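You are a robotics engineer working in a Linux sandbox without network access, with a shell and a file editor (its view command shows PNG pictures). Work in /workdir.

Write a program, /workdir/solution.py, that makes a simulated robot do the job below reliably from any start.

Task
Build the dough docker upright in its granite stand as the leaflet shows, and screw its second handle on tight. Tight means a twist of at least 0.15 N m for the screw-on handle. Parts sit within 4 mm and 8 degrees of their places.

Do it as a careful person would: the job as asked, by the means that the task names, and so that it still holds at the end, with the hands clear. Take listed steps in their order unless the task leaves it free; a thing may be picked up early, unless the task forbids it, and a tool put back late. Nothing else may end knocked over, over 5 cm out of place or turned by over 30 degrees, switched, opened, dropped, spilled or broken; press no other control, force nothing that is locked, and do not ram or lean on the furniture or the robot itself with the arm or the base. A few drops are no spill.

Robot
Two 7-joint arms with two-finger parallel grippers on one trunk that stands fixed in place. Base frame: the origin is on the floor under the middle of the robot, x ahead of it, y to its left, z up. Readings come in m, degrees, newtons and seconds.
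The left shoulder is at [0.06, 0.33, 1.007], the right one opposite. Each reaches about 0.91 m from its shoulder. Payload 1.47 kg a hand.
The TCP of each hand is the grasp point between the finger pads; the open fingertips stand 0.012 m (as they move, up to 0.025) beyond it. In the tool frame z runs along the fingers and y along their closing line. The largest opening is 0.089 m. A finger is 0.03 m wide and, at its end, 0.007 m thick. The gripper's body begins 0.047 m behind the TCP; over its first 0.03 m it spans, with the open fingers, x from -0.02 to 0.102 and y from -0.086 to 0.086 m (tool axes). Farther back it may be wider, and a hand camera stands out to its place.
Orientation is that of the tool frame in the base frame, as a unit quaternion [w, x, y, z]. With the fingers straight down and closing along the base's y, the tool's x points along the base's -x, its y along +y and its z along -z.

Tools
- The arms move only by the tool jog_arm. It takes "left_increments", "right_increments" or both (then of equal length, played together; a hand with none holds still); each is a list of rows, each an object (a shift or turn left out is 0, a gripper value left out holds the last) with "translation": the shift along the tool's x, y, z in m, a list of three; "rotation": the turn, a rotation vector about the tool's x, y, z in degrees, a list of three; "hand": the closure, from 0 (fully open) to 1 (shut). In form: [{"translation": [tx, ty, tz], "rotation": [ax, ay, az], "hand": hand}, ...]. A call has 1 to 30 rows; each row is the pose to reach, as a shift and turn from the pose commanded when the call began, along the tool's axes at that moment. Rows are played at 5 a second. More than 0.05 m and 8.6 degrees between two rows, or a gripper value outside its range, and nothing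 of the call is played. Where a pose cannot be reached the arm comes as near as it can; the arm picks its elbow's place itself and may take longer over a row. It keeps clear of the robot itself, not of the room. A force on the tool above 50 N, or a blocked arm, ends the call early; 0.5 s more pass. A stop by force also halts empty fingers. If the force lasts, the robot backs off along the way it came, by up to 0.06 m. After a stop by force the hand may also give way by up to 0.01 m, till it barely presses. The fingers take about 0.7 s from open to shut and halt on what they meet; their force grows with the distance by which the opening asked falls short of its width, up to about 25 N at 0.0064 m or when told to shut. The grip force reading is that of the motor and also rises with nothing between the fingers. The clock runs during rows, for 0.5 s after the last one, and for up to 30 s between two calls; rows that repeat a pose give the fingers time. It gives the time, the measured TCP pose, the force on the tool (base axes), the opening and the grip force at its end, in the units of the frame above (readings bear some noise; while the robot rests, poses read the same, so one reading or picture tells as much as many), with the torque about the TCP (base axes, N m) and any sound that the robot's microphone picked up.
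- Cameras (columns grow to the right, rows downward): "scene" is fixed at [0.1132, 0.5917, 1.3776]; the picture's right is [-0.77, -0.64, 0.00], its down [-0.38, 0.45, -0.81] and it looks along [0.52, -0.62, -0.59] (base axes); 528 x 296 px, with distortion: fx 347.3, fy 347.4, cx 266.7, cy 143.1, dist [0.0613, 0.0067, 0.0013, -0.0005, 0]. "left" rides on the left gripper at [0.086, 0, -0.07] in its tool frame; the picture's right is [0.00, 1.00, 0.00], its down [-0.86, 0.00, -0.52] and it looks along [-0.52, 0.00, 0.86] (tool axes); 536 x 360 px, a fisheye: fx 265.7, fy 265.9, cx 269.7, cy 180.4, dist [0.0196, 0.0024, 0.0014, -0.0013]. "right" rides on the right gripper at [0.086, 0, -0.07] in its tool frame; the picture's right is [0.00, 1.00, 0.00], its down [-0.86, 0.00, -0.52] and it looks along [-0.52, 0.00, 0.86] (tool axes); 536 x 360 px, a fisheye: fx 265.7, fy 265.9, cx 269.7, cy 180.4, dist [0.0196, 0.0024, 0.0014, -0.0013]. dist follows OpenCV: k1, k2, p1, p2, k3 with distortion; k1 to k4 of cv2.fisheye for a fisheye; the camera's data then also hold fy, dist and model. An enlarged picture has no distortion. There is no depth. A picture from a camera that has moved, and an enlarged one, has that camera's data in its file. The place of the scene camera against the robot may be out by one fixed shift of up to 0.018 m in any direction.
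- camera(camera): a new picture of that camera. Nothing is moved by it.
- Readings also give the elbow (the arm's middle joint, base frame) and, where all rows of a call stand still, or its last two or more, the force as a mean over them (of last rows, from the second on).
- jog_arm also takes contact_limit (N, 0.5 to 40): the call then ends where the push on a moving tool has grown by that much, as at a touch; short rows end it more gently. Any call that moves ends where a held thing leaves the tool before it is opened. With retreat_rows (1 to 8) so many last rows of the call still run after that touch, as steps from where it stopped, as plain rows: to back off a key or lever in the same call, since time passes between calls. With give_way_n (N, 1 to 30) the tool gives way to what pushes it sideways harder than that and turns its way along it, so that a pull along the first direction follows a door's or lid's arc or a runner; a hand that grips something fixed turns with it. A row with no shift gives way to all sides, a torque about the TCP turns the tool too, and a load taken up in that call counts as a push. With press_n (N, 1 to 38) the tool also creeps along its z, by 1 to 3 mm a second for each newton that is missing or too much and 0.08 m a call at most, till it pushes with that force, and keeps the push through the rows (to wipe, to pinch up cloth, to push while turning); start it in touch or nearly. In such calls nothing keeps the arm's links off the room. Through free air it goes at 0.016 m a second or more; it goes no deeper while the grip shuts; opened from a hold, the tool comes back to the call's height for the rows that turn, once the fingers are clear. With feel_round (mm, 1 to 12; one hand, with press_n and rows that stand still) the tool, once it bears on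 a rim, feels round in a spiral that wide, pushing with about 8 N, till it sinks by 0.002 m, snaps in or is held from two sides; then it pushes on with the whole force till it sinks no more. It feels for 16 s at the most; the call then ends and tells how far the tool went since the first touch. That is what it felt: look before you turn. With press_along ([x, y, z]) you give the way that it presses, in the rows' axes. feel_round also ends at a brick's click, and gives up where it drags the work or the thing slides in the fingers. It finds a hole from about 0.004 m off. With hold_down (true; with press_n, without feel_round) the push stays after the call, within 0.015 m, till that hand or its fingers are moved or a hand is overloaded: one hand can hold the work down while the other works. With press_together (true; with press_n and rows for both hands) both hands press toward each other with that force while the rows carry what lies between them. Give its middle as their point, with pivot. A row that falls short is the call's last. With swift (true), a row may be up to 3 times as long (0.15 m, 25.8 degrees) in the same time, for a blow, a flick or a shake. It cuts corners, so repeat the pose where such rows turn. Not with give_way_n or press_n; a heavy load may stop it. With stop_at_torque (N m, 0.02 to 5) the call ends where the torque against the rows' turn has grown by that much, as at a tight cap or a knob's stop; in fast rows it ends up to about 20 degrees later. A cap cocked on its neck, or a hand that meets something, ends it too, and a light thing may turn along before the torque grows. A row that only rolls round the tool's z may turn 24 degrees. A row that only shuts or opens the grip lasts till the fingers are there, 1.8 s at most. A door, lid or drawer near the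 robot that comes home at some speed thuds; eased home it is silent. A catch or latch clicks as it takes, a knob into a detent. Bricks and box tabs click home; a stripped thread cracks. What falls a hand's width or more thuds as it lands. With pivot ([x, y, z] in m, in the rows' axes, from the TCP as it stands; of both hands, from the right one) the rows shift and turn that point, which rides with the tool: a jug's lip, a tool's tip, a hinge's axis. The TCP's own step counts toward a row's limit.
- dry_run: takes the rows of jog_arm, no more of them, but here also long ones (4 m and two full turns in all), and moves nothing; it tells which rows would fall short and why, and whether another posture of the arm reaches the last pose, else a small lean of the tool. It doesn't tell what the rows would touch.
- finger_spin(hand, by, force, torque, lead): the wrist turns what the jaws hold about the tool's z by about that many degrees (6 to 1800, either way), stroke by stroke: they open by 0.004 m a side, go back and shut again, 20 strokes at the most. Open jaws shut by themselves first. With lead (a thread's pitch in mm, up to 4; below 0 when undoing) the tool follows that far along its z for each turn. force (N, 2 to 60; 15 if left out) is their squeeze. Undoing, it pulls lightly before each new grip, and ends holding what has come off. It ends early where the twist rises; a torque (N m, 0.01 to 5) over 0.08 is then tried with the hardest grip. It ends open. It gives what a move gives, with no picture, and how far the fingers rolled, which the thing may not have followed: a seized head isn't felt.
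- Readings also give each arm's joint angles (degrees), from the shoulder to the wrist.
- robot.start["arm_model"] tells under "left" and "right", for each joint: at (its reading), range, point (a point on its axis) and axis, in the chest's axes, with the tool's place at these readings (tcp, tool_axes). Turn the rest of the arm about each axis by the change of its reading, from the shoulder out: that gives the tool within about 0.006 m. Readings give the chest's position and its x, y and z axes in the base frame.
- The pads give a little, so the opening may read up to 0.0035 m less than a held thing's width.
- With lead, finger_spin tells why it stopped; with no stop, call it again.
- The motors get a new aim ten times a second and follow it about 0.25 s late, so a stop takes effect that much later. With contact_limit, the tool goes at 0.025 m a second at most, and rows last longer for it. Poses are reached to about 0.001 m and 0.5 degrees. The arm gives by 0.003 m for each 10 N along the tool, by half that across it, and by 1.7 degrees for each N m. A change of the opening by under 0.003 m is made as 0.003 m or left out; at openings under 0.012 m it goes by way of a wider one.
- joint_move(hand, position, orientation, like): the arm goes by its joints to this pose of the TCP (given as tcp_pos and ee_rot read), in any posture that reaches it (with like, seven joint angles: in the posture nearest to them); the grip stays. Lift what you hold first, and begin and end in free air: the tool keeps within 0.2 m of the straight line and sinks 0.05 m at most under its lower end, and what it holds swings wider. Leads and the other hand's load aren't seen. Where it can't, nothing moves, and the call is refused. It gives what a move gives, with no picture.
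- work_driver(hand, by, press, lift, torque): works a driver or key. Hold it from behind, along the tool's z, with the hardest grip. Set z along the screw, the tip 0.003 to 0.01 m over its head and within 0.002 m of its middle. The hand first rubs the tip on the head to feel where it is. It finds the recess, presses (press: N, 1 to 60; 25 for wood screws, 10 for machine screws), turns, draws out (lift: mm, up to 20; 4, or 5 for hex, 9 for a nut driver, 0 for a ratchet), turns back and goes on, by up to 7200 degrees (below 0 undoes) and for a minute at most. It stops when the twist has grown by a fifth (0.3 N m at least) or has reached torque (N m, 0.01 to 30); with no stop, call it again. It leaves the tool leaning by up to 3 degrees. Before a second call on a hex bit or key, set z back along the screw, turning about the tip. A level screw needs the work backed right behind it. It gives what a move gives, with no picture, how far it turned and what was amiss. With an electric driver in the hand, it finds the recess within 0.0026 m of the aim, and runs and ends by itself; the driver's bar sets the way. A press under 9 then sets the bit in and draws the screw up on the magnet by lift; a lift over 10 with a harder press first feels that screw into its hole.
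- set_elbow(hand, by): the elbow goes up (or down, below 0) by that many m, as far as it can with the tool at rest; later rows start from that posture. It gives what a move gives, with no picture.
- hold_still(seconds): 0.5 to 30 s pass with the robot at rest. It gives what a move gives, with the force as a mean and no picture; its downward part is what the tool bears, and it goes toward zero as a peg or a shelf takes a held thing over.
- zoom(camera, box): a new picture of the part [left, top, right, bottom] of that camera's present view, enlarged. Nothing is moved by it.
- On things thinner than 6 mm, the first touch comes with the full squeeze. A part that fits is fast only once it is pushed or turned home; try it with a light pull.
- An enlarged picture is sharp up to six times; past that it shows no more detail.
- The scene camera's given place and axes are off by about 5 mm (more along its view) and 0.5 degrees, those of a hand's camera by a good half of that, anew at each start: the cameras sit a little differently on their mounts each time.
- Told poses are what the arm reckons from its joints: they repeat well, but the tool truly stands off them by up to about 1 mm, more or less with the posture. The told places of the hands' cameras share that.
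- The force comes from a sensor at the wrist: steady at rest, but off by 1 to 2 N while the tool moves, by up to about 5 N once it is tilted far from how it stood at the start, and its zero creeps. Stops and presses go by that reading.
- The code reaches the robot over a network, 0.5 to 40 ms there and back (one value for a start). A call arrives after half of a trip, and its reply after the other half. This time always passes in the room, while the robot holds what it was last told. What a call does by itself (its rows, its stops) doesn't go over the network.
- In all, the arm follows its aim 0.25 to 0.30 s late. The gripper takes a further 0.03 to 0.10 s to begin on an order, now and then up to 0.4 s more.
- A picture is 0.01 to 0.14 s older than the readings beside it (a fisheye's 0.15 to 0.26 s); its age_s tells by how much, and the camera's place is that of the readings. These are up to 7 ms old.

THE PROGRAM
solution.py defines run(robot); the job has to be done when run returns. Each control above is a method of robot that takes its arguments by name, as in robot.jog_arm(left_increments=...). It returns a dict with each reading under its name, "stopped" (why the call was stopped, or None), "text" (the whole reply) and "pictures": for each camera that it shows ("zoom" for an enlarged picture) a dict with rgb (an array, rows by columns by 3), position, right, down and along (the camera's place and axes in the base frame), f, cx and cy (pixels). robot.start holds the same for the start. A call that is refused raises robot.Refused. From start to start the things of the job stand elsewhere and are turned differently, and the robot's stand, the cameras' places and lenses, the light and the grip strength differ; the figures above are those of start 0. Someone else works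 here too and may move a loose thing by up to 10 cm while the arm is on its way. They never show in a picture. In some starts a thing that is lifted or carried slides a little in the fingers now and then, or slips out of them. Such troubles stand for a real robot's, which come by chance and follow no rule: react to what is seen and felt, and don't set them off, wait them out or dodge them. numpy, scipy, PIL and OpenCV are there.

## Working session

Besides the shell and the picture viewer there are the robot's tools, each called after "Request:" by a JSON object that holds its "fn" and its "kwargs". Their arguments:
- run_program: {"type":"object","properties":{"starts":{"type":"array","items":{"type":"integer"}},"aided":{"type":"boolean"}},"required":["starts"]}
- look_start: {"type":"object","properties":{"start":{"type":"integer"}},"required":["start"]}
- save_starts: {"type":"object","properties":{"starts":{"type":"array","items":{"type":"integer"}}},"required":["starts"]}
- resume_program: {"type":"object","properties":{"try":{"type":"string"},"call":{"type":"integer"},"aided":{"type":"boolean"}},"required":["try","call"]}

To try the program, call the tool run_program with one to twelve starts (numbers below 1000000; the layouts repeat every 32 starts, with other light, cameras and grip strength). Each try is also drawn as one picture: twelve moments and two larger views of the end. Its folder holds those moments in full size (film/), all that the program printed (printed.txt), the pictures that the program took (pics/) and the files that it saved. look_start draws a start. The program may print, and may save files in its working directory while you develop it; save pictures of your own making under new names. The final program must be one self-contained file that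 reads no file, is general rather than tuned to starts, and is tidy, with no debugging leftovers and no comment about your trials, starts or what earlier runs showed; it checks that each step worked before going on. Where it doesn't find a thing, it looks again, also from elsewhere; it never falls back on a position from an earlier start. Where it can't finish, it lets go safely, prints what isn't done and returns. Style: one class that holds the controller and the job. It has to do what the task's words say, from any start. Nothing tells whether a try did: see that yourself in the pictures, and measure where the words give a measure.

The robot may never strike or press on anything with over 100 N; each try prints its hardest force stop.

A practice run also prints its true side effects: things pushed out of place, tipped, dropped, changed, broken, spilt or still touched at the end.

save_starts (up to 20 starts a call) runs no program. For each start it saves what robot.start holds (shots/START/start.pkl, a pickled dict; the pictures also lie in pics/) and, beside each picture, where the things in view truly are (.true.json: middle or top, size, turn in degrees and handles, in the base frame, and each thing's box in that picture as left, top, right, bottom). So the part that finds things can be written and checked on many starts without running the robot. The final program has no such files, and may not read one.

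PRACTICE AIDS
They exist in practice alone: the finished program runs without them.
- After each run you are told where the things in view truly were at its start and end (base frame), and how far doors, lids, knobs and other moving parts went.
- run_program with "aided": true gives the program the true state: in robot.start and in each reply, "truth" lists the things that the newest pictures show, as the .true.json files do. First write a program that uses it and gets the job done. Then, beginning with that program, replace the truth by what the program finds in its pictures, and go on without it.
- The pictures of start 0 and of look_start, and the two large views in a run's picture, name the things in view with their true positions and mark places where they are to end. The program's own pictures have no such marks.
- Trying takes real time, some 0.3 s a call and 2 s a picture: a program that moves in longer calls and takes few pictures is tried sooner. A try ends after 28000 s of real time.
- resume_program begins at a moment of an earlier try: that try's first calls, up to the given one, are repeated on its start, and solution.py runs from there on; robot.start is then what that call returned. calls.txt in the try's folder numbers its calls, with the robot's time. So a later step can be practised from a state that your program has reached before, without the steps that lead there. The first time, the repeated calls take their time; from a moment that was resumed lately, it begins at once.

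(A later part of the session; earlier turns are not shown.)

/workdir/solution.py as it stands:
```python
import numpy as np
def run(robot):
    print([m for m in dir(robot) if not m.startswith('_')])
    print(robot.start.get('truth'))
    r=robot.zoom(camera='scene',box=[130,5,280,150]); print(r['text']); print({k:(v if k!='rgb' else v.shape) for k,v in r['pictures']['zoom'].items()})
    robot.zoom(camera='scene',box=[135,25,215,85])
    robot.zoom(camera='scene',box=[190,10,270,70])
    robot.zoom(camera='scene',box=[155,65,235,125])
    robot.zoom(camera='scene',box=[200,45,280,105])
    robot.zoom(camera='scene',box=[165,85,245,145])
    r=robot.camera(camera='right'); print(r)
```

Request:
{"fn": "run_program", "kwargs": {"starts": [0], "aided": true}}

```text
start 0: the program ran to its end; ended at 0 s after 7 calls; force stops 0; side effects: none; picture: runs/003_start0/film.png
truly, at the start (base frame, m): granite stand middle [0.675, -0.051, 0.761], turned -86.0 degrees; docker axle middle [0.751, -0.55, 0.853], turned -85.0 degrees; spiked wheel middle [0.483, 0.24, 0.752], turned -150.0 degrees; red spacer middle [0.532, -0.293, 0.752], turned -134.0 degrees; spiked wheel middle [0.566, 0.241, 0.752], turned -178.0 degrees; red spacer middle [0.63, -0.279, 0.749], turned 176.0 degrees; spiked wheel middle [0.535, 0.326, 0.752], turned -92.0 degrees; red spacer middle [0.651, -0.335, 0.752], turned 122.0 degrees; spiked wheel middle [0.632, 0.114, 0.752], turned -18.0 degrees; red spacer middle [0.639, -0.495, 0.752], turned -32.0 degrees; spiked wheel middle [0.694, 0.228, 0.752], turned 126.0 degrees; red spacer middle [0.483, -0.55, 0.75], turned -75.0 degrees; spiked wheel middle [0.649, 0.323, 0.752], turned -95.0 degrees; red spacer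 middle [0.489, -0.445, 0.752], turned -21.0 degrees; spiked wheel middle [0.778, 0.225, 0.752], turned 170.0 degrees; steel collar middle [0.645, -0.403, 0.752], turned 79.0 degrees
truly, at the end (base frame, m): granite stand middle [0.675, -0.051, 0.761], turned -86.0 degrees; docker axle middle [0.751, -0.55, 0.853], turned -85.0 degrees; spiked wheel middle [0.483, 0.24, 0.752], turned -150.0 degrees; red spacer middle [0.532, -0.293, 0.752], turned -134.0 degrees; spiked wheel middle [0.566, 0.241, 0.752], turned -178.0 degrees; red spacer middle [0.63, -0.279, 0.749], turned 176.0 degrees; spiked wheel middle [0.535, 0.326, 0.752], turned -92.0 degrees; red spacer middle [0.651, -0.335, 0.752], turned 122.0 degrees; spiked wheel middle [0.632, 0.114, 0.752], turned -18.0 degrees; red spacer middle [0.639, -0.495, 0.752], turned -32.0 degrees; spiked wheel middle [0.694, 0.228, 0.752], turned 126.0 degrees; red spacer middle [0.483, -0.55, 0.75], turned -75.0 degrees; spiked wheel middle [0.649, 0.323, 0.752], turned -95.0 degrees; red spacer middle [0.489, -0.445, 0.752], turned -21.0 degrees; spiked wheel middle [0.778, 0.225, 0.752], turned 170.0 degrees; steel collar middle [0.645, -0.403, 0.752], turned 79.0 degrees
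'foot_top_z': [0.748, 0.757]}, {'name': 'red spacer', 'centre': [0.651, -0.335, 0.752], 'size': [0.03, 0.03, 0.009], 'yaw': 122.0, 'tilt': 0, 'foot_top_z': [0.748, 0.757]}, {'name': 'spiked wheel', 'centre': [0.632, 0.114, 0.752], 'size': [0.056, 0.056, 0.009], 'yaw': -18.0, 'tilt': 0, 'foot_top_z': [0.748, 0.757]}, {'name': 'red spacer', 'centre': [0.639, -0.495, 0.752], 'size': [0.03, 0.03, 0.009], 'yaw': -32.0, 'tilt': 0, 'foot_top_z': [0.748, 0.757]}, {'name': 'spiked wheel', 'centre': [0.694, 0.228, 0.752], 'size': [0.056, 0.056, 0.009], 'yaw': 126.0, 'tilt': 0, 'foot_top_z': [0.748, 0.757]}, {'name': 'red spacer', 'centre': [0.483, -0.55, 0.75], 'size': [0.03, 0.03, 0.009], 'yaw': -75.0, 'tilt': 25, 'foot_top_z': [0.738, 0.762]}, {'name': 'spiked wheel', 'centre': [0.649, 0.323, 0.752], 'size': [0.056, 0.056, 0.009], 'yaw': -95.0, 'tilt': 0, 'foot_top_z': [0.748, 0.757]}, {'name': 'red spacer', 'centre': [0.489, -0.445, 0.752], 'size': [0.03, 0.03, 0.009], 'yaw': -21.0, 'tilt': 0, 'foot_top_z': [0.748, 0.757]}, {'name': 'spiked wheel', 'centre': [0.778, 0.225, 0.752], 'size': [0.056, 0.056, 0.009], 'yaw': 170.0, 'tilt': 0, 'foot_top_z': [0.748, 0.757]}, {'name': 'steel collar', 'centre': [0.645, -0.403, 0.752], 'size': [0.032, 0.032, 0.009], 'yaw': 79.0, 'tilt': 0, 'foot_top_z': [0.748, 0.757]}], 'pictures': {'right': {'position': array([ 0.3197, -0.2211,  1.169 ]), 'right': array([-8.0e-04,  1.0e+00, -1.7e-03]), 'down': array([0.8551, 0.0015, 0.5183]), 'along': array([ 0.5183, -0.0011, -0.8551]), 'f': 265.7, 'cx': 269.7, 'cy': 180.4, 'fy': 265.9, 'dist': array([ 0.0196,  0.0024,  0.0014, -0.0013]), 'model': 'fisheye', 'age_s': 0.207, 'rgb': array([[[0, 0, 0],
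        [5, 6, 5],
        [5, 7, 4],
        ...,
        [0, 0, 0],
        [0, 0, 0],
        [0, 0, 3]],

       [[0, 0, 0],
        [4, 3, 3],
        [3, 1, 2],
        ...,
        [3, 2, 3],
        [2, 1, 3],
        [2, 2, 2]],

       [[0, 0, 0],
        [2, 4, 2],
        [2, 0, 0],
        ...,
        [3, 2, 3],
        [0, 0, 0],
        [0, 0, 0]],

       ...,

       [[1, 0, 1],
        [0, 0, 0],
        [0, 0, 0],
        ...,
        [0, 0, 0],
        [1, 2, 1],
        [5, 4, 4]],

       [[1, 1, 1],
        [0, 0, 0],
        [0, 0, 0],
        ...,
        [0, 0, 2],
        [6, 3, 6],
        [8, 5, 9]],

       [[0, 0, 0],
        [0, 0, 0],
        [0, 0, 0],
        ...,
        [0, 0, 2],
        [4, 1, 4],
        [2, 2, 3]]], shape=(360, 536, 3), dtype=uint8)}}}
```

```bash
cd /workdir; ls -R runs/003_start0; cat runs/003_start0/calls.txt; head -c 3000 runs/003_start0/printed.txt | cut -c1-700
```

```text
runs/003_start0:
calls.txt
film
film.png
pics
printed.txt
solution.py

runs/003_start0/film:
00_0s.png
01_0s.png
02_0s.png
03_0s.png
04_0s.png
05_0s.png
06_0s.png
07_0s.png
08_0s.png
09_0s.png
10_0s.png
11_0s.png

runs/003_start0/pics:
000_left.json
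000_left.png
000_right.json
000_right.png
000_scene.json
000_scene.png
001_zoom.json
001_zoom.png
002_zoom.json
002_zoom.png
003_zoom.json
003_zoom.png
004_zoom.json
004_zoom.png
005_zoom.json
005_zoom.png
006_zoom.json
006_zoom.png
007_right.json
007_right.png
1 0.0 s zoom
2 0.0 s zoom
3 0.1 s zoom
4 0.1 s zoom
5 0.1 s zoom
6 0.1 s zoom
7 0.1 s camera
['Refused', 'start']
[{'name': 'granite stand', 'centre': [0.675, -0.051, 0.761], 'size': [0.12, 0.12, 0.042], 'yaw': -86.0, 'tilt': 0, 'foot_top_z': [0.74, 0.782]}, {'name': 'docker axle', 'centre': [0.751, -0.55, 0.853], 'size': [0.032, 0.032, 0.211], 'yaw': -85.0, 'tilt': 0, 'foot_top_z': [0.748, 0.958]}, {'name': 'spiked wheel', 'centre': [0.483, 0.24, 0.752], 'size': [0.056, 0.056, 0.009], 'yaw': -150.0, 'tilt': 0, 'foot_top_z': [0.748, 0.757]}, {'name': 'red spacer', 'centre': [0.532, -0.293, 0.752], 'size': [0.03, 0.03, 0.009], 'yaw': -134.0, 'tilt': 0, 'foot_top_z': [0.748, 0.757]}, {'name': 'spiked wheel', 'centre': [0.566, 0.241, 0.752], 'size': [0.056, 0.056, 0.009], 'yaw': -178.0, 'tilt': 0, 'foot_to
2.06 times; it has an f, cx and cy of its own
{'position': array([0.1132, 0.5917, 1.3776]), 'right': array([-0.766 , -0.6428,  0.    ]), 'down': array([-0.379 ,  0.4516, -0.8078]), 'along': array([ 0.5192, -0.6188, -0.5895]), 'f': 715.2, 'cx': 389.5, 'cy': 281.9, 'age_s': 0.031, 'rgb': (296, 528, 3)}
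{'stopped': None, 'text': 'taken', 'taken': '', 'truth': [{'name': 'granite stand', 'centre': [0.675, -0.051, 0.761], 'size': [0.12, 0.12, 0.042], 'yaw': -86.0, 'tilt': 0, 'foot_top_z': [0.74, 0.782]}, {'name': 'docker axle', 'centre': [0.751, -0.55, 0.853], 'size': [0.032, 0.032, 0.211], 'yaw': -85.0, 'tilt': 0, 'foot_top_z': [0.748, 0.958]}, {'name': 'spiked wheel', 'cent
```

```bash
cd /workdir; cat > tools/mont.py <<'E'
import sys,cv2,numpy as np
# usage: mont.py out cols scale files...
out,cols,sc=sys.argv[1],int(sys.argv[2]),float(sys.argv[3])
ims=[]
for f in sys.argv[4:]:
    im=cv2.imread(f); im=cv2.resize(im,None,fx=sc,fy=sc,interpolation=cv2.INTER_CUBIC if sc>1 else cv2.INTER_AREA)
    cv2.putText(im,'/'.join(f.split('/')[-3:]).replace('/pics','')[-34:],(3,12),0,0.4,(0,255,255),1)
    ims.append(im)
h=max(i.shape[0] for i in ims); w=max(i.shape[1] for i in ims)
rows=(len(ims)+cols-1)//cols
M=np.zeros((rows*h,cols*w,3),np.uint8)
for k,i in enumerate(ims):
    r,c=divmod(k,cols); M[r*h:r*h+i.shape[0],c*w:c*w+i.shape[1]]=i
cv2.imwrite(out,M)
E
python3 tools/mont.py out/m.png 2 1.6 runs/003_start0/pics/00[1-6]_zoom.png
```

```text
(no output)
```

View /workdir/out/m.png

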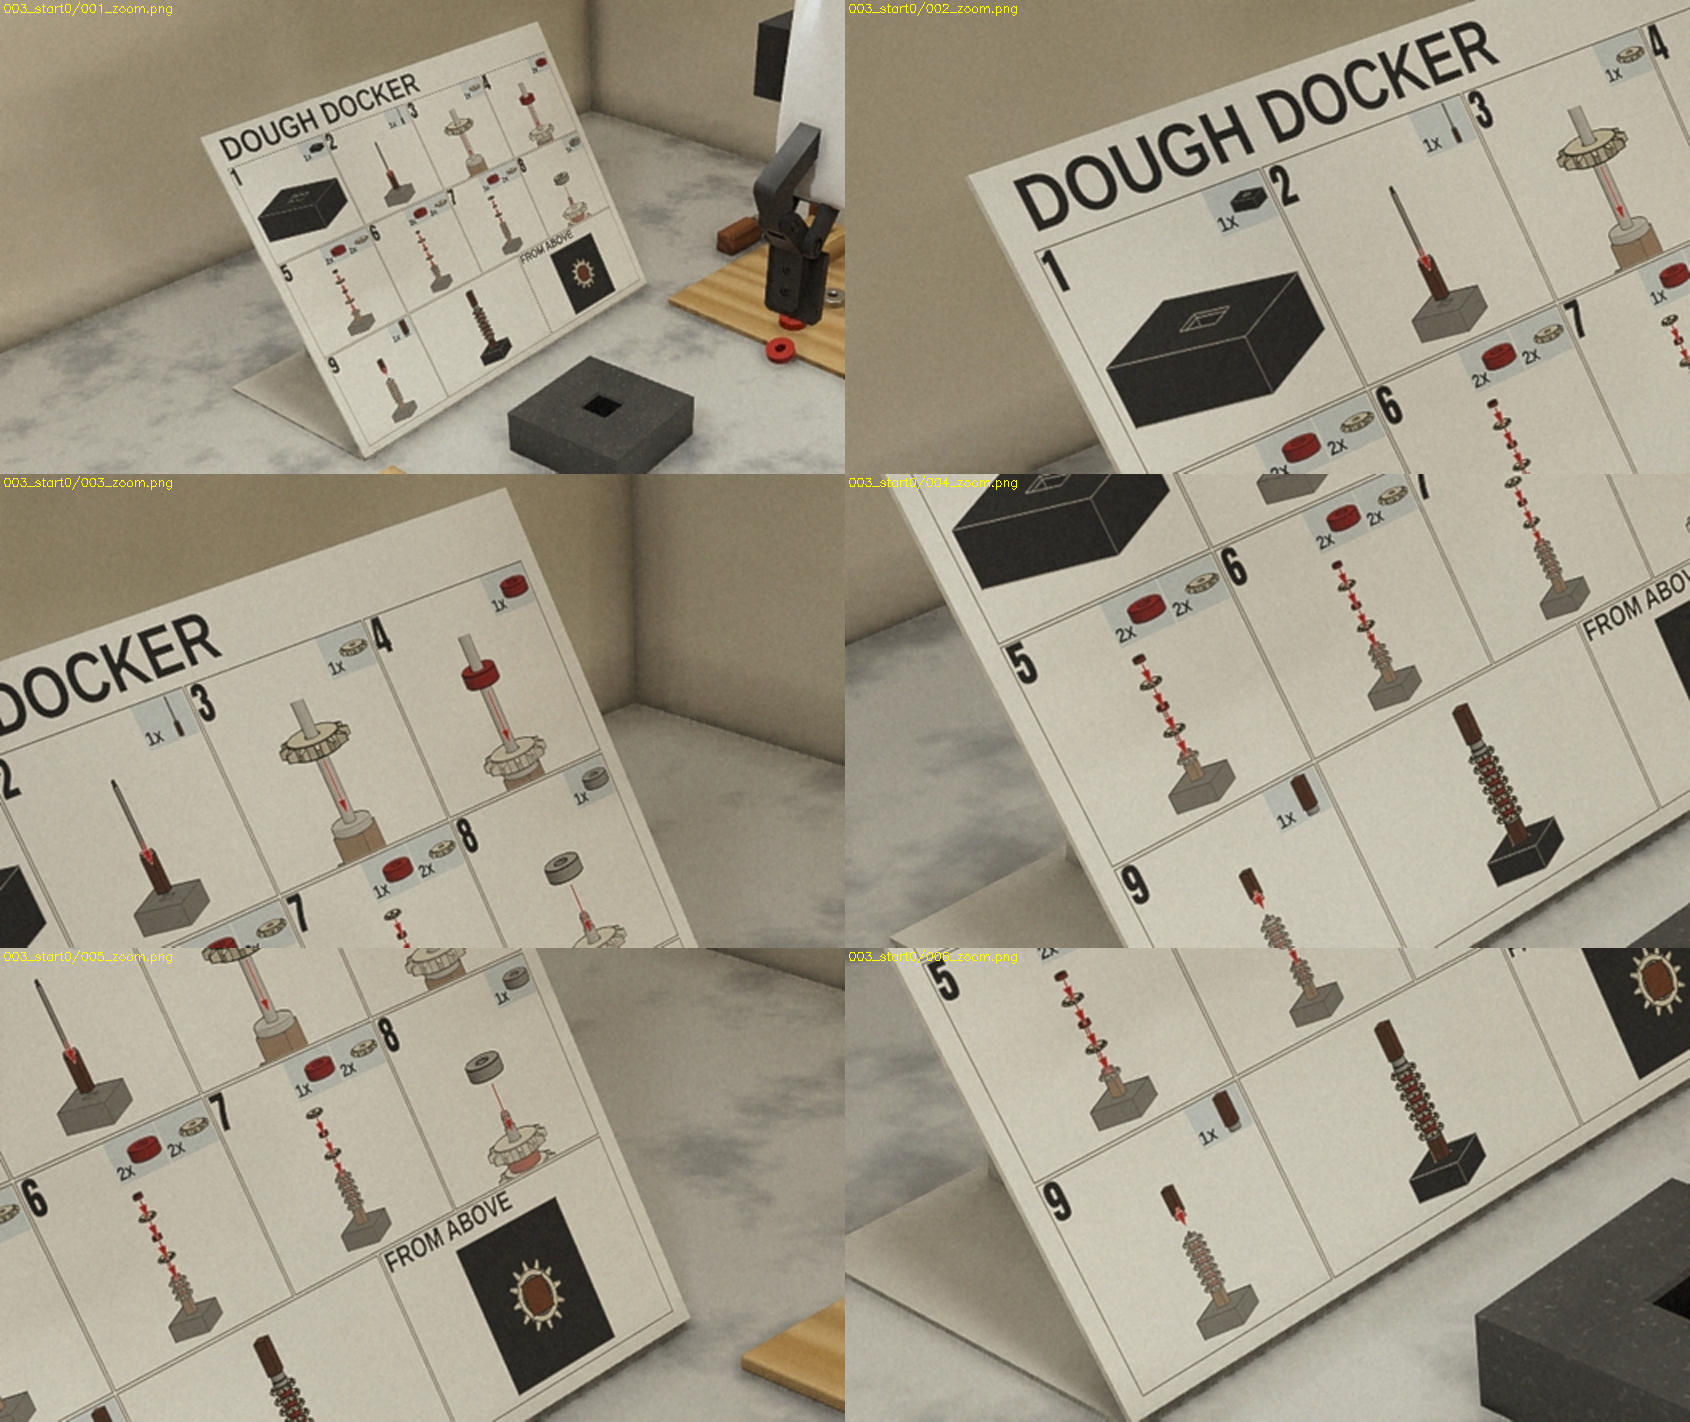

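```bash
cd /workdir; python3 tools/mont.py out/m.png 3 1.2 shots/{0,1,2,3,4,5,6,7,8}/pics/000_right.png; python3 tools/mont.py out/m2.png 3 1.2 shots/{9,10,11,12,13,14,15}/pics/000_right.png; python3 tools/mont.py out/m3.png 4 0.95 shots/{0,1,2,3,4,5,6,7,8,9,10,11,12,13,14,15}/pics/000_scene.png
```

```text
(no output)
```

View /workdir/out/m.png

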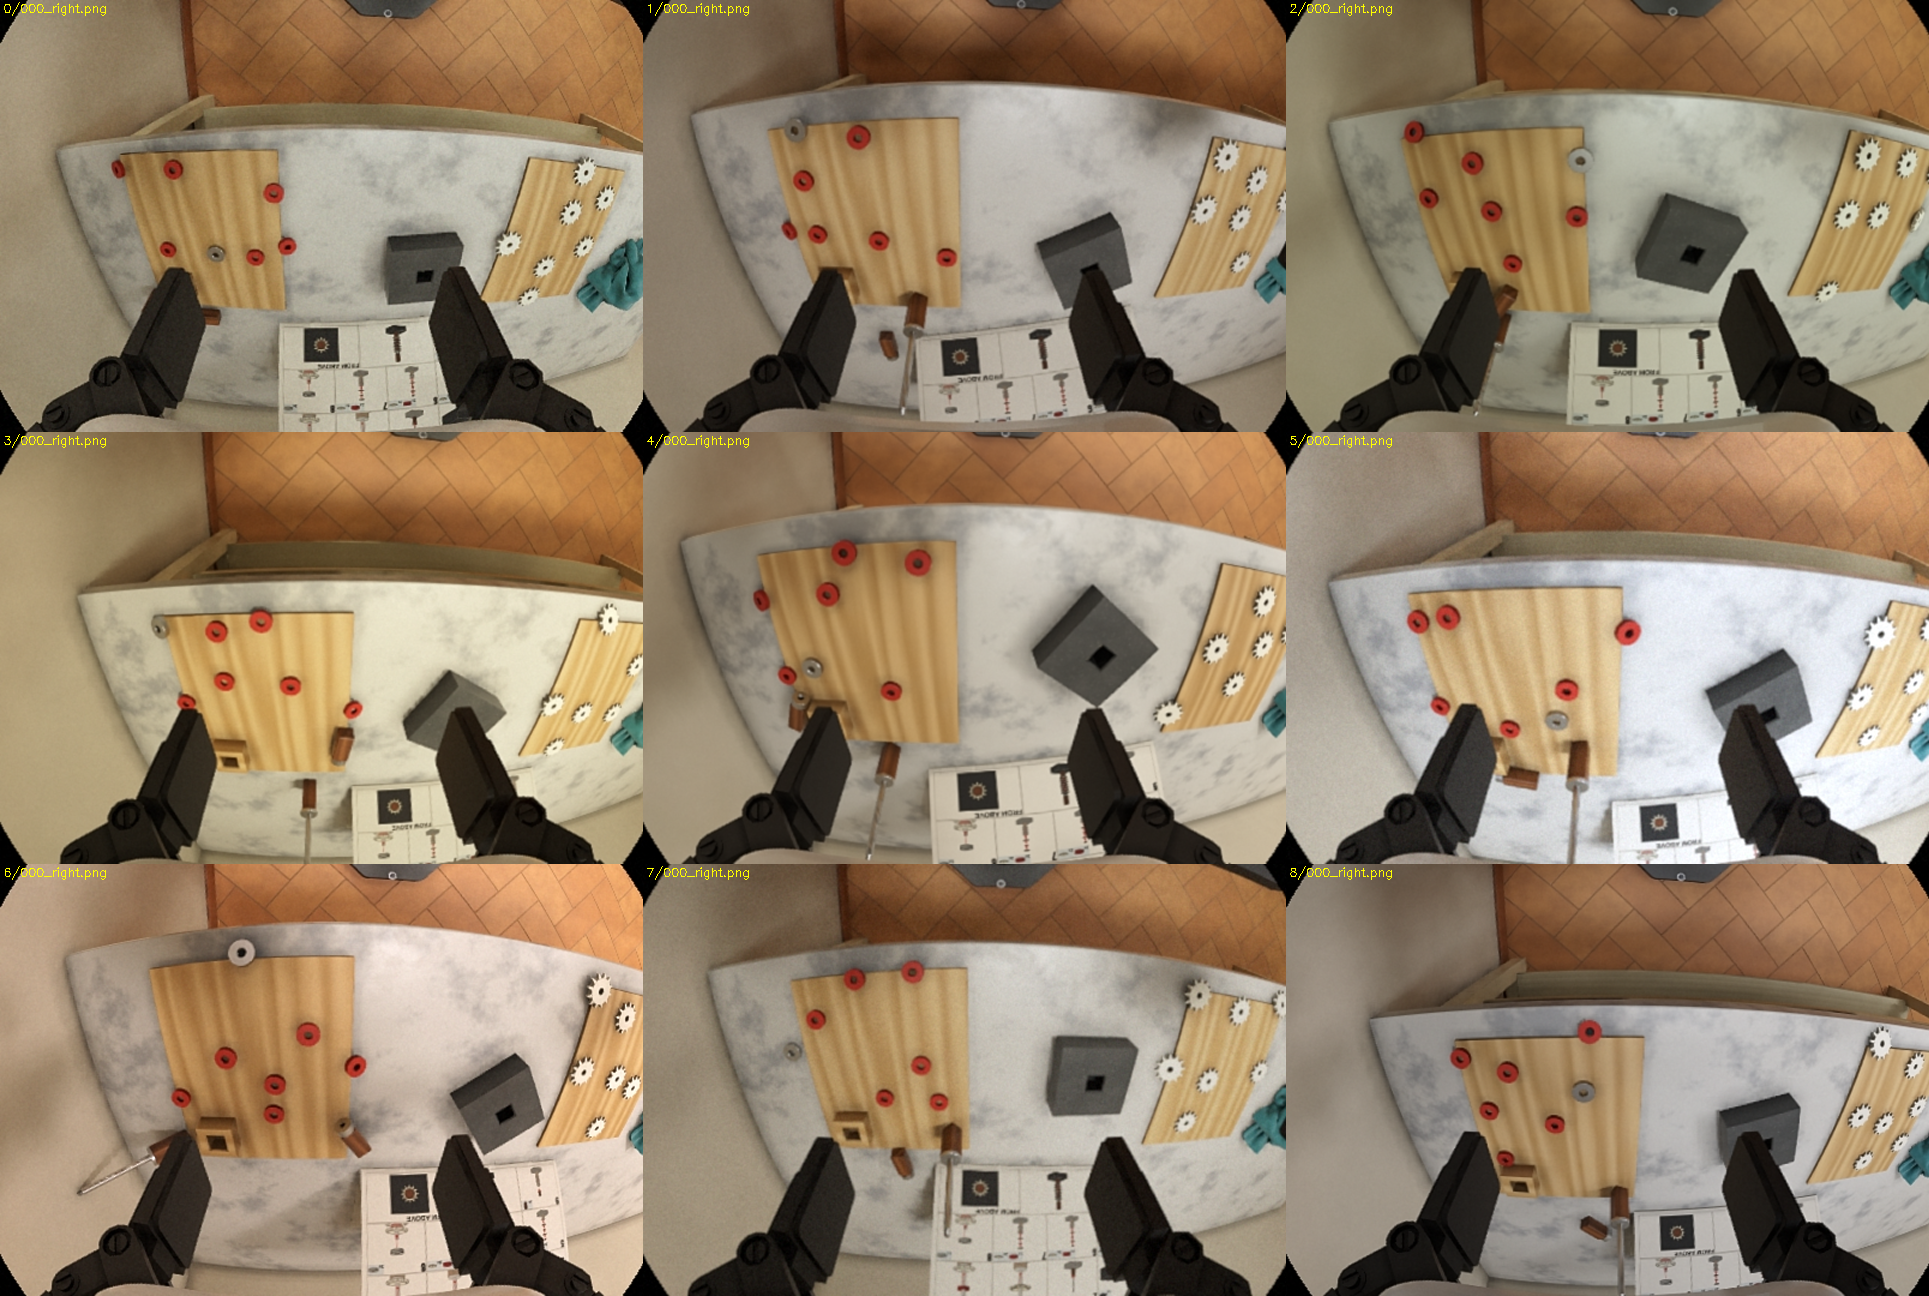

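View /workdir/out/m2.png

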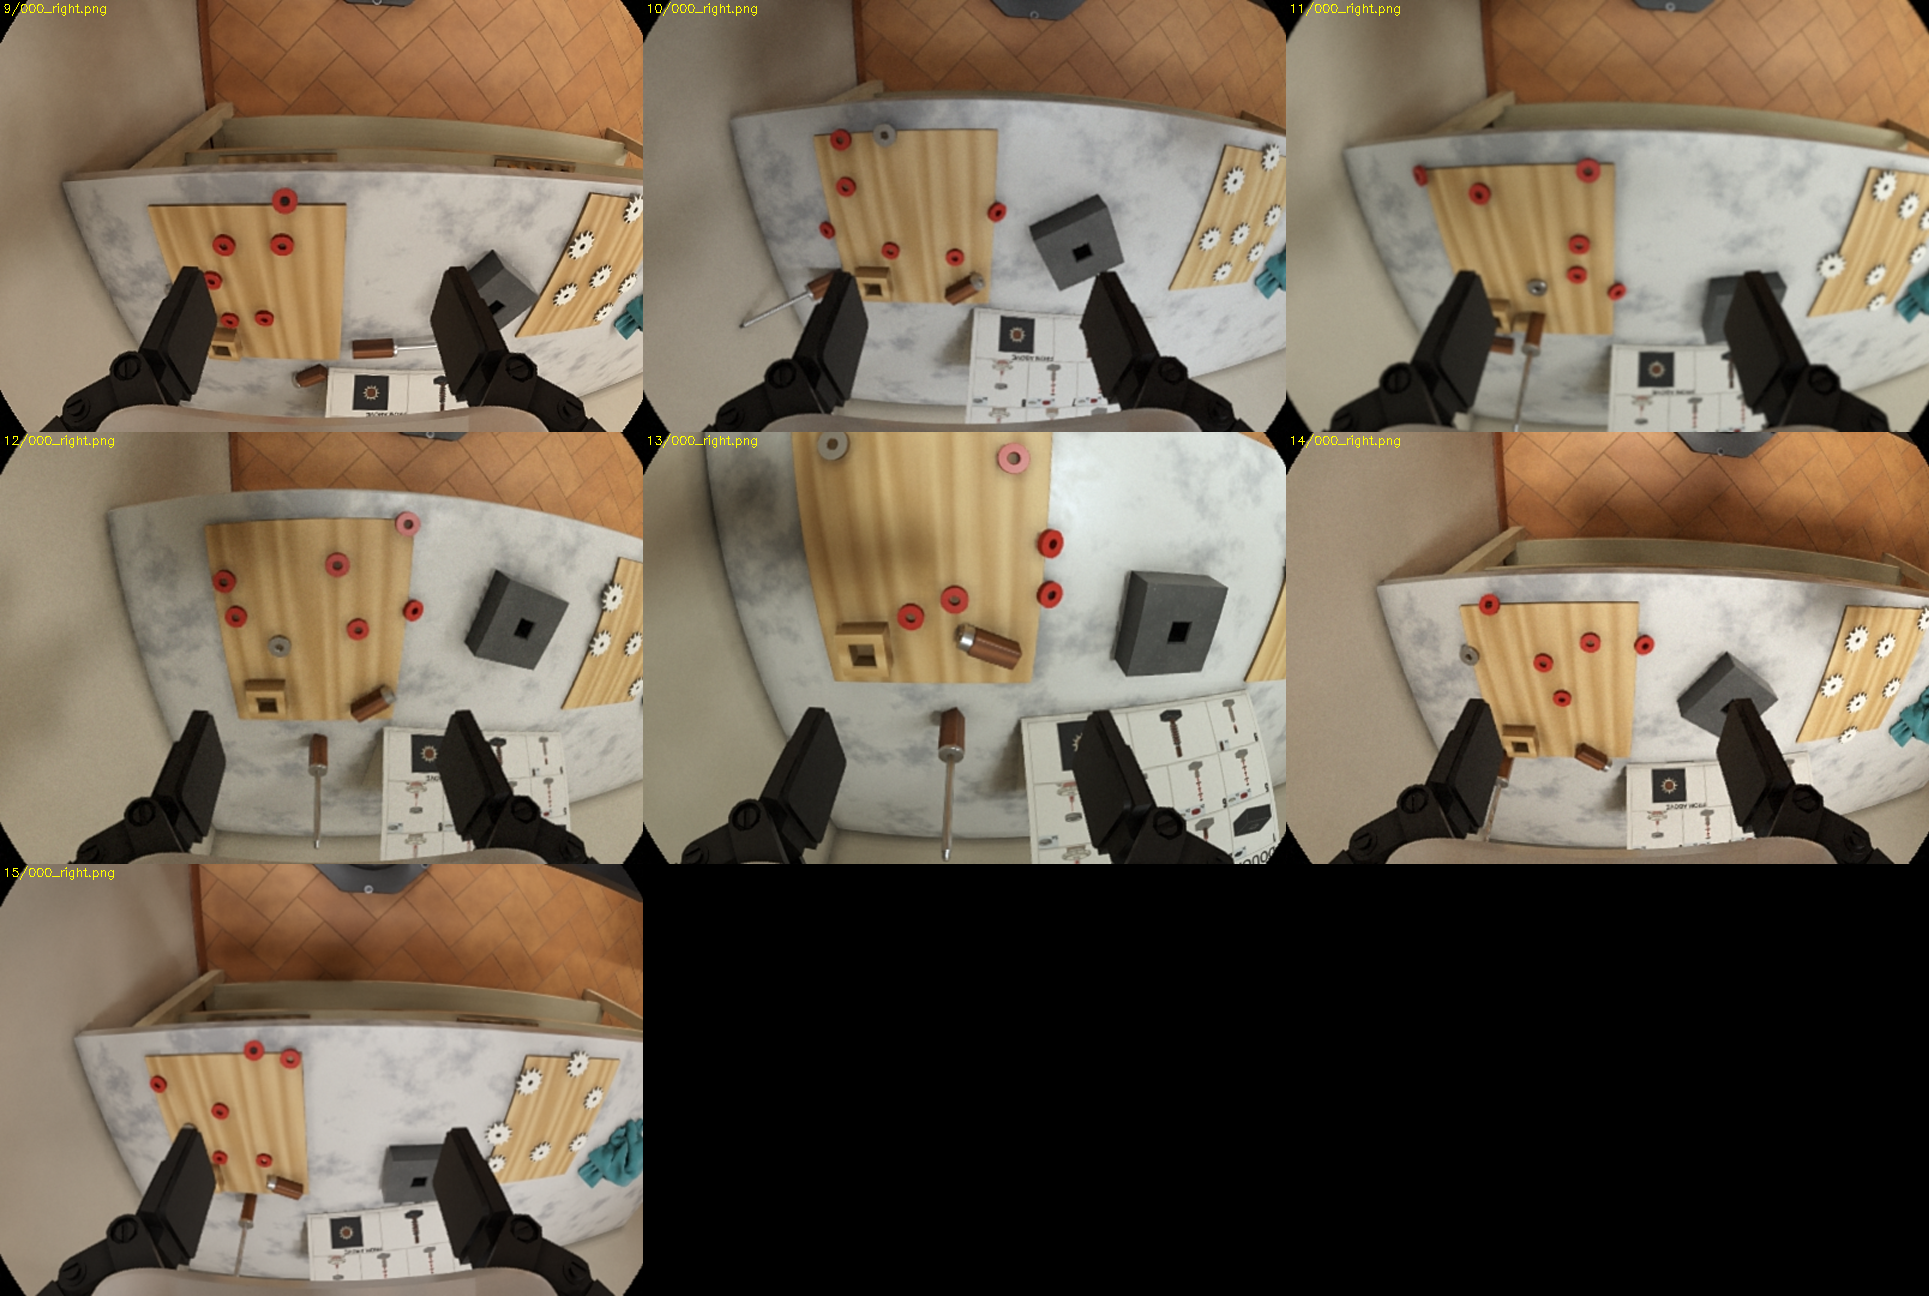

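View /workdir/out/m3.png

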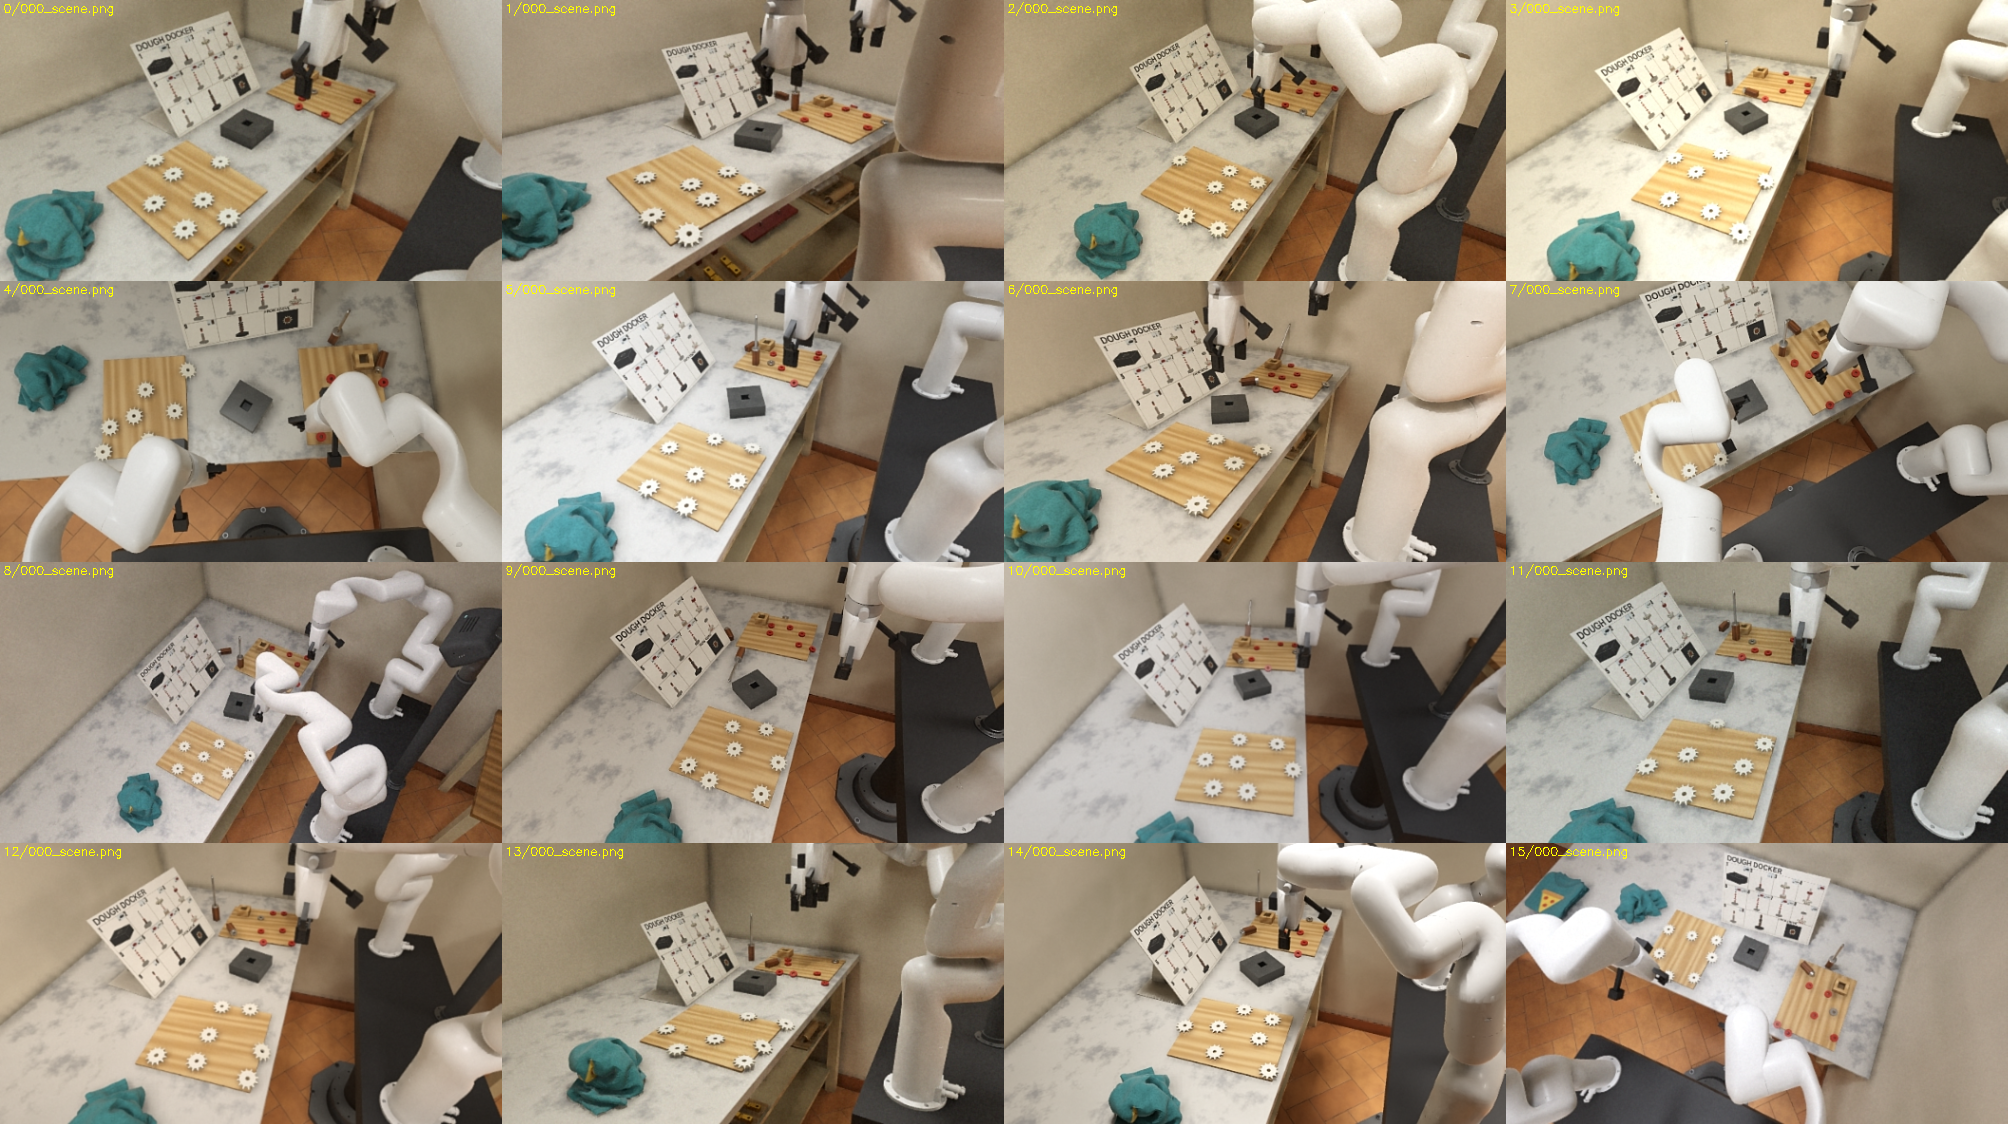

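```bash
cd /workdir; cat > tools/reach.py <<'E'
import json,glob,numpy as np
def mintilt(p,sh,L=0.64):
    d=np.hypot(p[0]-sh[0],p[1]-sh[1])
    for a in range(0,91):
        r=np.radians(a)
        h=d-0.247*np.sin(r)-0.076*np.cos(r); v=p[2]+0.247*np.cos(r)-0.076*np.sin(r)-sh[2]
        if np.hypot(h,v)<L: return a
    return -1
Ls,Rs=(0.06,0.33,1.007),(0.06,-0.33,1.007)
for s in range(16):
    seen={}
    for f in glob.glob(f'shots/{s}/pics/*.true.json'):
        for t in json.load(open(f))['things']: seen[(t['name'],tuple(t['centre']))]=t
    T=list(seen.values())
    st=[t for t in T if 'stand' in t['name']][0]['centre']
    ax=[t for t in T if 'axle' in t['name']][0]['centre']
    print(s,'stand',st[:2],'top(0.98) L,R',mintilt((*st[:2],0.98),Ls),mintilt((*st[:2],0.98),Rs),'screw(1.01)',mintilt((*st[:2],1.01),Ls),mintilt((*st[:2],1.01),Rs),
      'axle',mintilt((*ax[:2],0.93),Rs),mintilt((*ax[:2],0.80),Rs),'wheels',max(mintilt((*t['centre'][:2],0.77),Ls) for t in T if 'wheel' in t['name']),
      'spacers',max(mintilt((*t['centre'][:2],0.77),Rs) for t in T if 'spacer' in t['name']))
E
python3 tools/reach.py
cat > lib0.py <<'E'
import numpy as np, pickle
from scipy.spatial.transform import Rotation as Rot
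def quat2R(q): return Rot.from_quat([q[1],q[2],q[3],q[0]]).as_matrix()
def R2quat(R):
    q=Rot.from_matrix(R).as_quat(); return [float(q[3]),float(q[0]),float(q[1]),float(q[2])]
def toolR(yaw,tilt):
    # yaw: direction of tool x (camera side) in the base frame; tilt: fingers lean toward the camera side
    base=np.array([[1,0,0],[0,-1,0],[0,0,-1.]])
    return Rot.from_euler('z',yaw,degrees=True).as_matrix()@base@Rot.from_euler('y',tilt,degrees=True).as_matrix()
class X:
    def __init__(s,robot):
        s.r=robot; s.st=dict(robot.start); s.log=[]
    def upd(s,r,tag=''):
        for k,v in r.items():
            if k!='pictures': s.st[k]=v
        return r
    def pose(s,h): return np.array(s.st[h+'_tcp_pos']),quat2R(s.st[h+'_ee_rot'])
    def rows(s,h,p,R,step=0.04,ang=8,hand=None):
        p0,R0=s.pose(h)
        R=R0 if R is None else R
        d=R0.T@(np.array(p)-p0); rv=Rot.from_matrix(R0.T@R).as_rotvec(degrees=True)
        n=max(1,int(np.ceil(max(np.linalg.norm(d)/step,np.linalg.norm(rv)/ang))))
        rows=[{'translation':(d*(i+1)/n).tolist(),'rotation':(rv*(i+1)/n).tolist()} for i in range(n)]
        if hand is not None:
            for r in rows: r['hand']=hand
        return rows
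    def move(s,h,p,R=None,step=0.04,ang=8,hand=None,**kw):
        while True:
            rows=s.rows(h,p,R,step,ang,hand)
            r=s.upd(s.r.jog_arm(**{h+'_increments':rows[:30]},**kw))
            if r['stopped']: print('STOP',r['stopped'])
            if len(rows)<=30 or r['stopped']: break
        p1,R1=s.pose(h)
        print('move',h,np.round(p,4),'err',np.round((p1-p)*1000,1),'ang',None if R is None else round(np.degrees(Rot.from_matrix(R1.T@R).magnitude()),2),'q',s.st.get(h+'_joint angles'),'F',s.st[h+'_wrist_force'],'t',s.st['time'],list(r.get('pictures',{})))
        return r
    def grip(s,h,c,n=2):
        r=s.upd(s.r.jog_arm(**{h+'_increments':[{'hand':c}]*n}))
        print('grip',h,c,r[h+'_grip_width'],r[h+'_grip_force'],r[h+'_wrist_force'],r['stopped'],r['time'])
        return r
    def campose(s,h):
        p,R=s.pose(h)
        return p+R@[0.086,0,-0.07], R@np.array([[0,1,0],[-0.8555,0,-0.5179],[-0.5179,0,0.8555]]).T
    def pix(s,h,P):
        c,C=s.campose(h); k=s.r.start['pictures'][h] if 'pictures' in s.r.start and h in s.r.start['pictures'] else dict(f=265.7,cx=269.7,cy=180.4,dist=[0.02,0,0,0])
        v=C.T@(np.array(P)-c); r=np.hypot(v[0],v[1]); th=np.arctan2(r,v[2]); td=th*(1+k['dist'][0]*th**2)
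        return np.array([k['cx'],k['cy']])+k['f']*td*v[:2]/r
    def zoom(s,h,P,z=4):
        u=s.pix(h,P); w,hh=536/z/2,360/z/2
        u=np.clip(u,[w,hh],[536-w,360-hh])
        r=s.r.zoom(camera=h,box=[int(u[0]-w),int(u[1]-hh),int(u[0]+w),int(u[1]+hh)])
        print('zoom',r['text'],{k:v for k,v in r['pictures']['zoom'].items() if k!='rgb'})
        return r
    def lookfrom(s,h,P,dist,yaw,tilt):
        R=toolR(yaw,tilt); c=np.array(P)-dist*(R@np.array([-0.5179,0,0.8555]))
        return s.move(h,c-R@[0.086,0,-0.07],R)
E
cat lib0.py > solution.py; cat >> solution.py <<'E'
def run(robot):
    x=X(robot); h='right'
    print(robot.start['text'])
    p,R=x.pose(h)
    r=x.move(h,[0.5,-0.3,1.08],toolR(180,0)); print(r['text'])
    hd=[0.675,-0.25,0.76]
    x.lookfrom(h,hd,0.22,180,0); robot.camera(camera=h); x.zoom(h,hd,3)
    ho=[0.69,-0.41,0.76]
    x.lookfrom(h,ho,0.22,180,-25); x.zoom(h,ho,3)
    x.lookfrom(h,ho,0.22,180,15); x.zoom(h,ho,3)
    x.zoom(h,[0.799,-0.307,0.79],3); x.zoom(h,[0.799,-0.307,0.92],3)
    sp=[0.476,-0.246,0.757]
    x.lookfrom(h,sp,0.17,180,-30); x.zoom(h,sp,4)
    sp=[0.453,-0.418,0.757]
    x.lookfrom(h,sp,0.17,180,-30); x.zoom(h,sp,4)
    x.lookfrom(h,sp,0.17,180,10); x.zoom(h,sp,4)
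    x.move(h,[0.45,-0.3,1.0],toolR(180,0))
    h='left'
    st=[0.641,-0.038,0.782]
    x.lookfrom(h,st,0.2,180,-30); x.zoom(h,st,4); x.zoom(h,st,1.5)
    x.lookfrom(h,st,0.2,180,0); x.zoom(h,st,4)
    w=[0.561,0.358,0.757]
    x.move(h,[0.5,0.3,1.0],toolR(180,0))
    x.lookfrom(h,w,0.17,180,-30); x.zoom(h,w,3)
    x.lookfrom(h,w,0.17,180,15); x.zoom(h,w,3)
E
```

```text
0 stand [0.675, -0.051] top(0.98) L,R 10 0 screw(1.01) 13 3 axle 7 3 wheels 3 spacers 0
1 stand [0.642, 0.01] top(0.98) L,R 0 0 screw(1.01) 0 2 axle 0 0 wheels 0 spacers 0
2 stand [0.596, -0.088] top(0.98) L,R 1 0 screw(1.01) 3 0 axle 6 2 wheels 0 spacers 0
3 stand [0.705, -0.113] top(0.98) L,R 23 1 screw(1.01) 25 4 axle 34 32 wheels 18 spacers 0
4 stand [0.562, 0.048] top(0.98) L,R 0 0 screw(1.01) 0 0 axle 5 1 wheels 0 spacers 0
5 stand [0.628, 0.057] top(0.98) L,R 0 3 screw(1.01) 0 5 axle 0 0 wheels 0 spacers 0
6 stand [0.587, 0.05] top(0.98) L,R 0 0 screw(1.01) 0 0 axle 0 0 wheels 0 spacers 0
7 stand [0.532, 0.076] top(0.98) L,R 0 0 screw(1.01) 0 0 axle 0 0 wheels 0 spacers 0
8 stand [0.644, 0.013] top(0.98) L,R 0 1 screw(1.01) 0 3 axle 8 3 wheels 0 spacers 0
9 stand [0.688, 0.095] top(0.98) L,R 0 18 screw(1.01) 2 20 axle 27 24 wheels 5 spacers 0
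10 stand [0.607, -0.047] top(0.98) L,R 0 0 screw(1.01) 0 0 axle 0 0 wheels 0 spacers 0
11 stand [0.725, 0.032] top(0.98) L,R 11 18 screw(1.01) 14 20 axle 0 0 wheels 0 spacers 0
12 stand [0.552, -0.066] top(0.98) L,R 0 0 screw(1.01) 0 0 axle 10 6 wheels 0 spacers 0
13 stand [0.641, -0.038] top(0.98) L,R 3 0 screw(1.01) 5 0 axle 11 6 wheels 0 spacers 0
14 stand [0.644, -0.179] top(0.98) L,R 21 0 screw(1.01) 24 0 axle 18 14 wheels 6 spacers 0
15 stand [0.729, 0.024] top(0.98) L,R 13 17 screw(1.01) 15 20 axle 15 11 wheels 0 spacers 0
```

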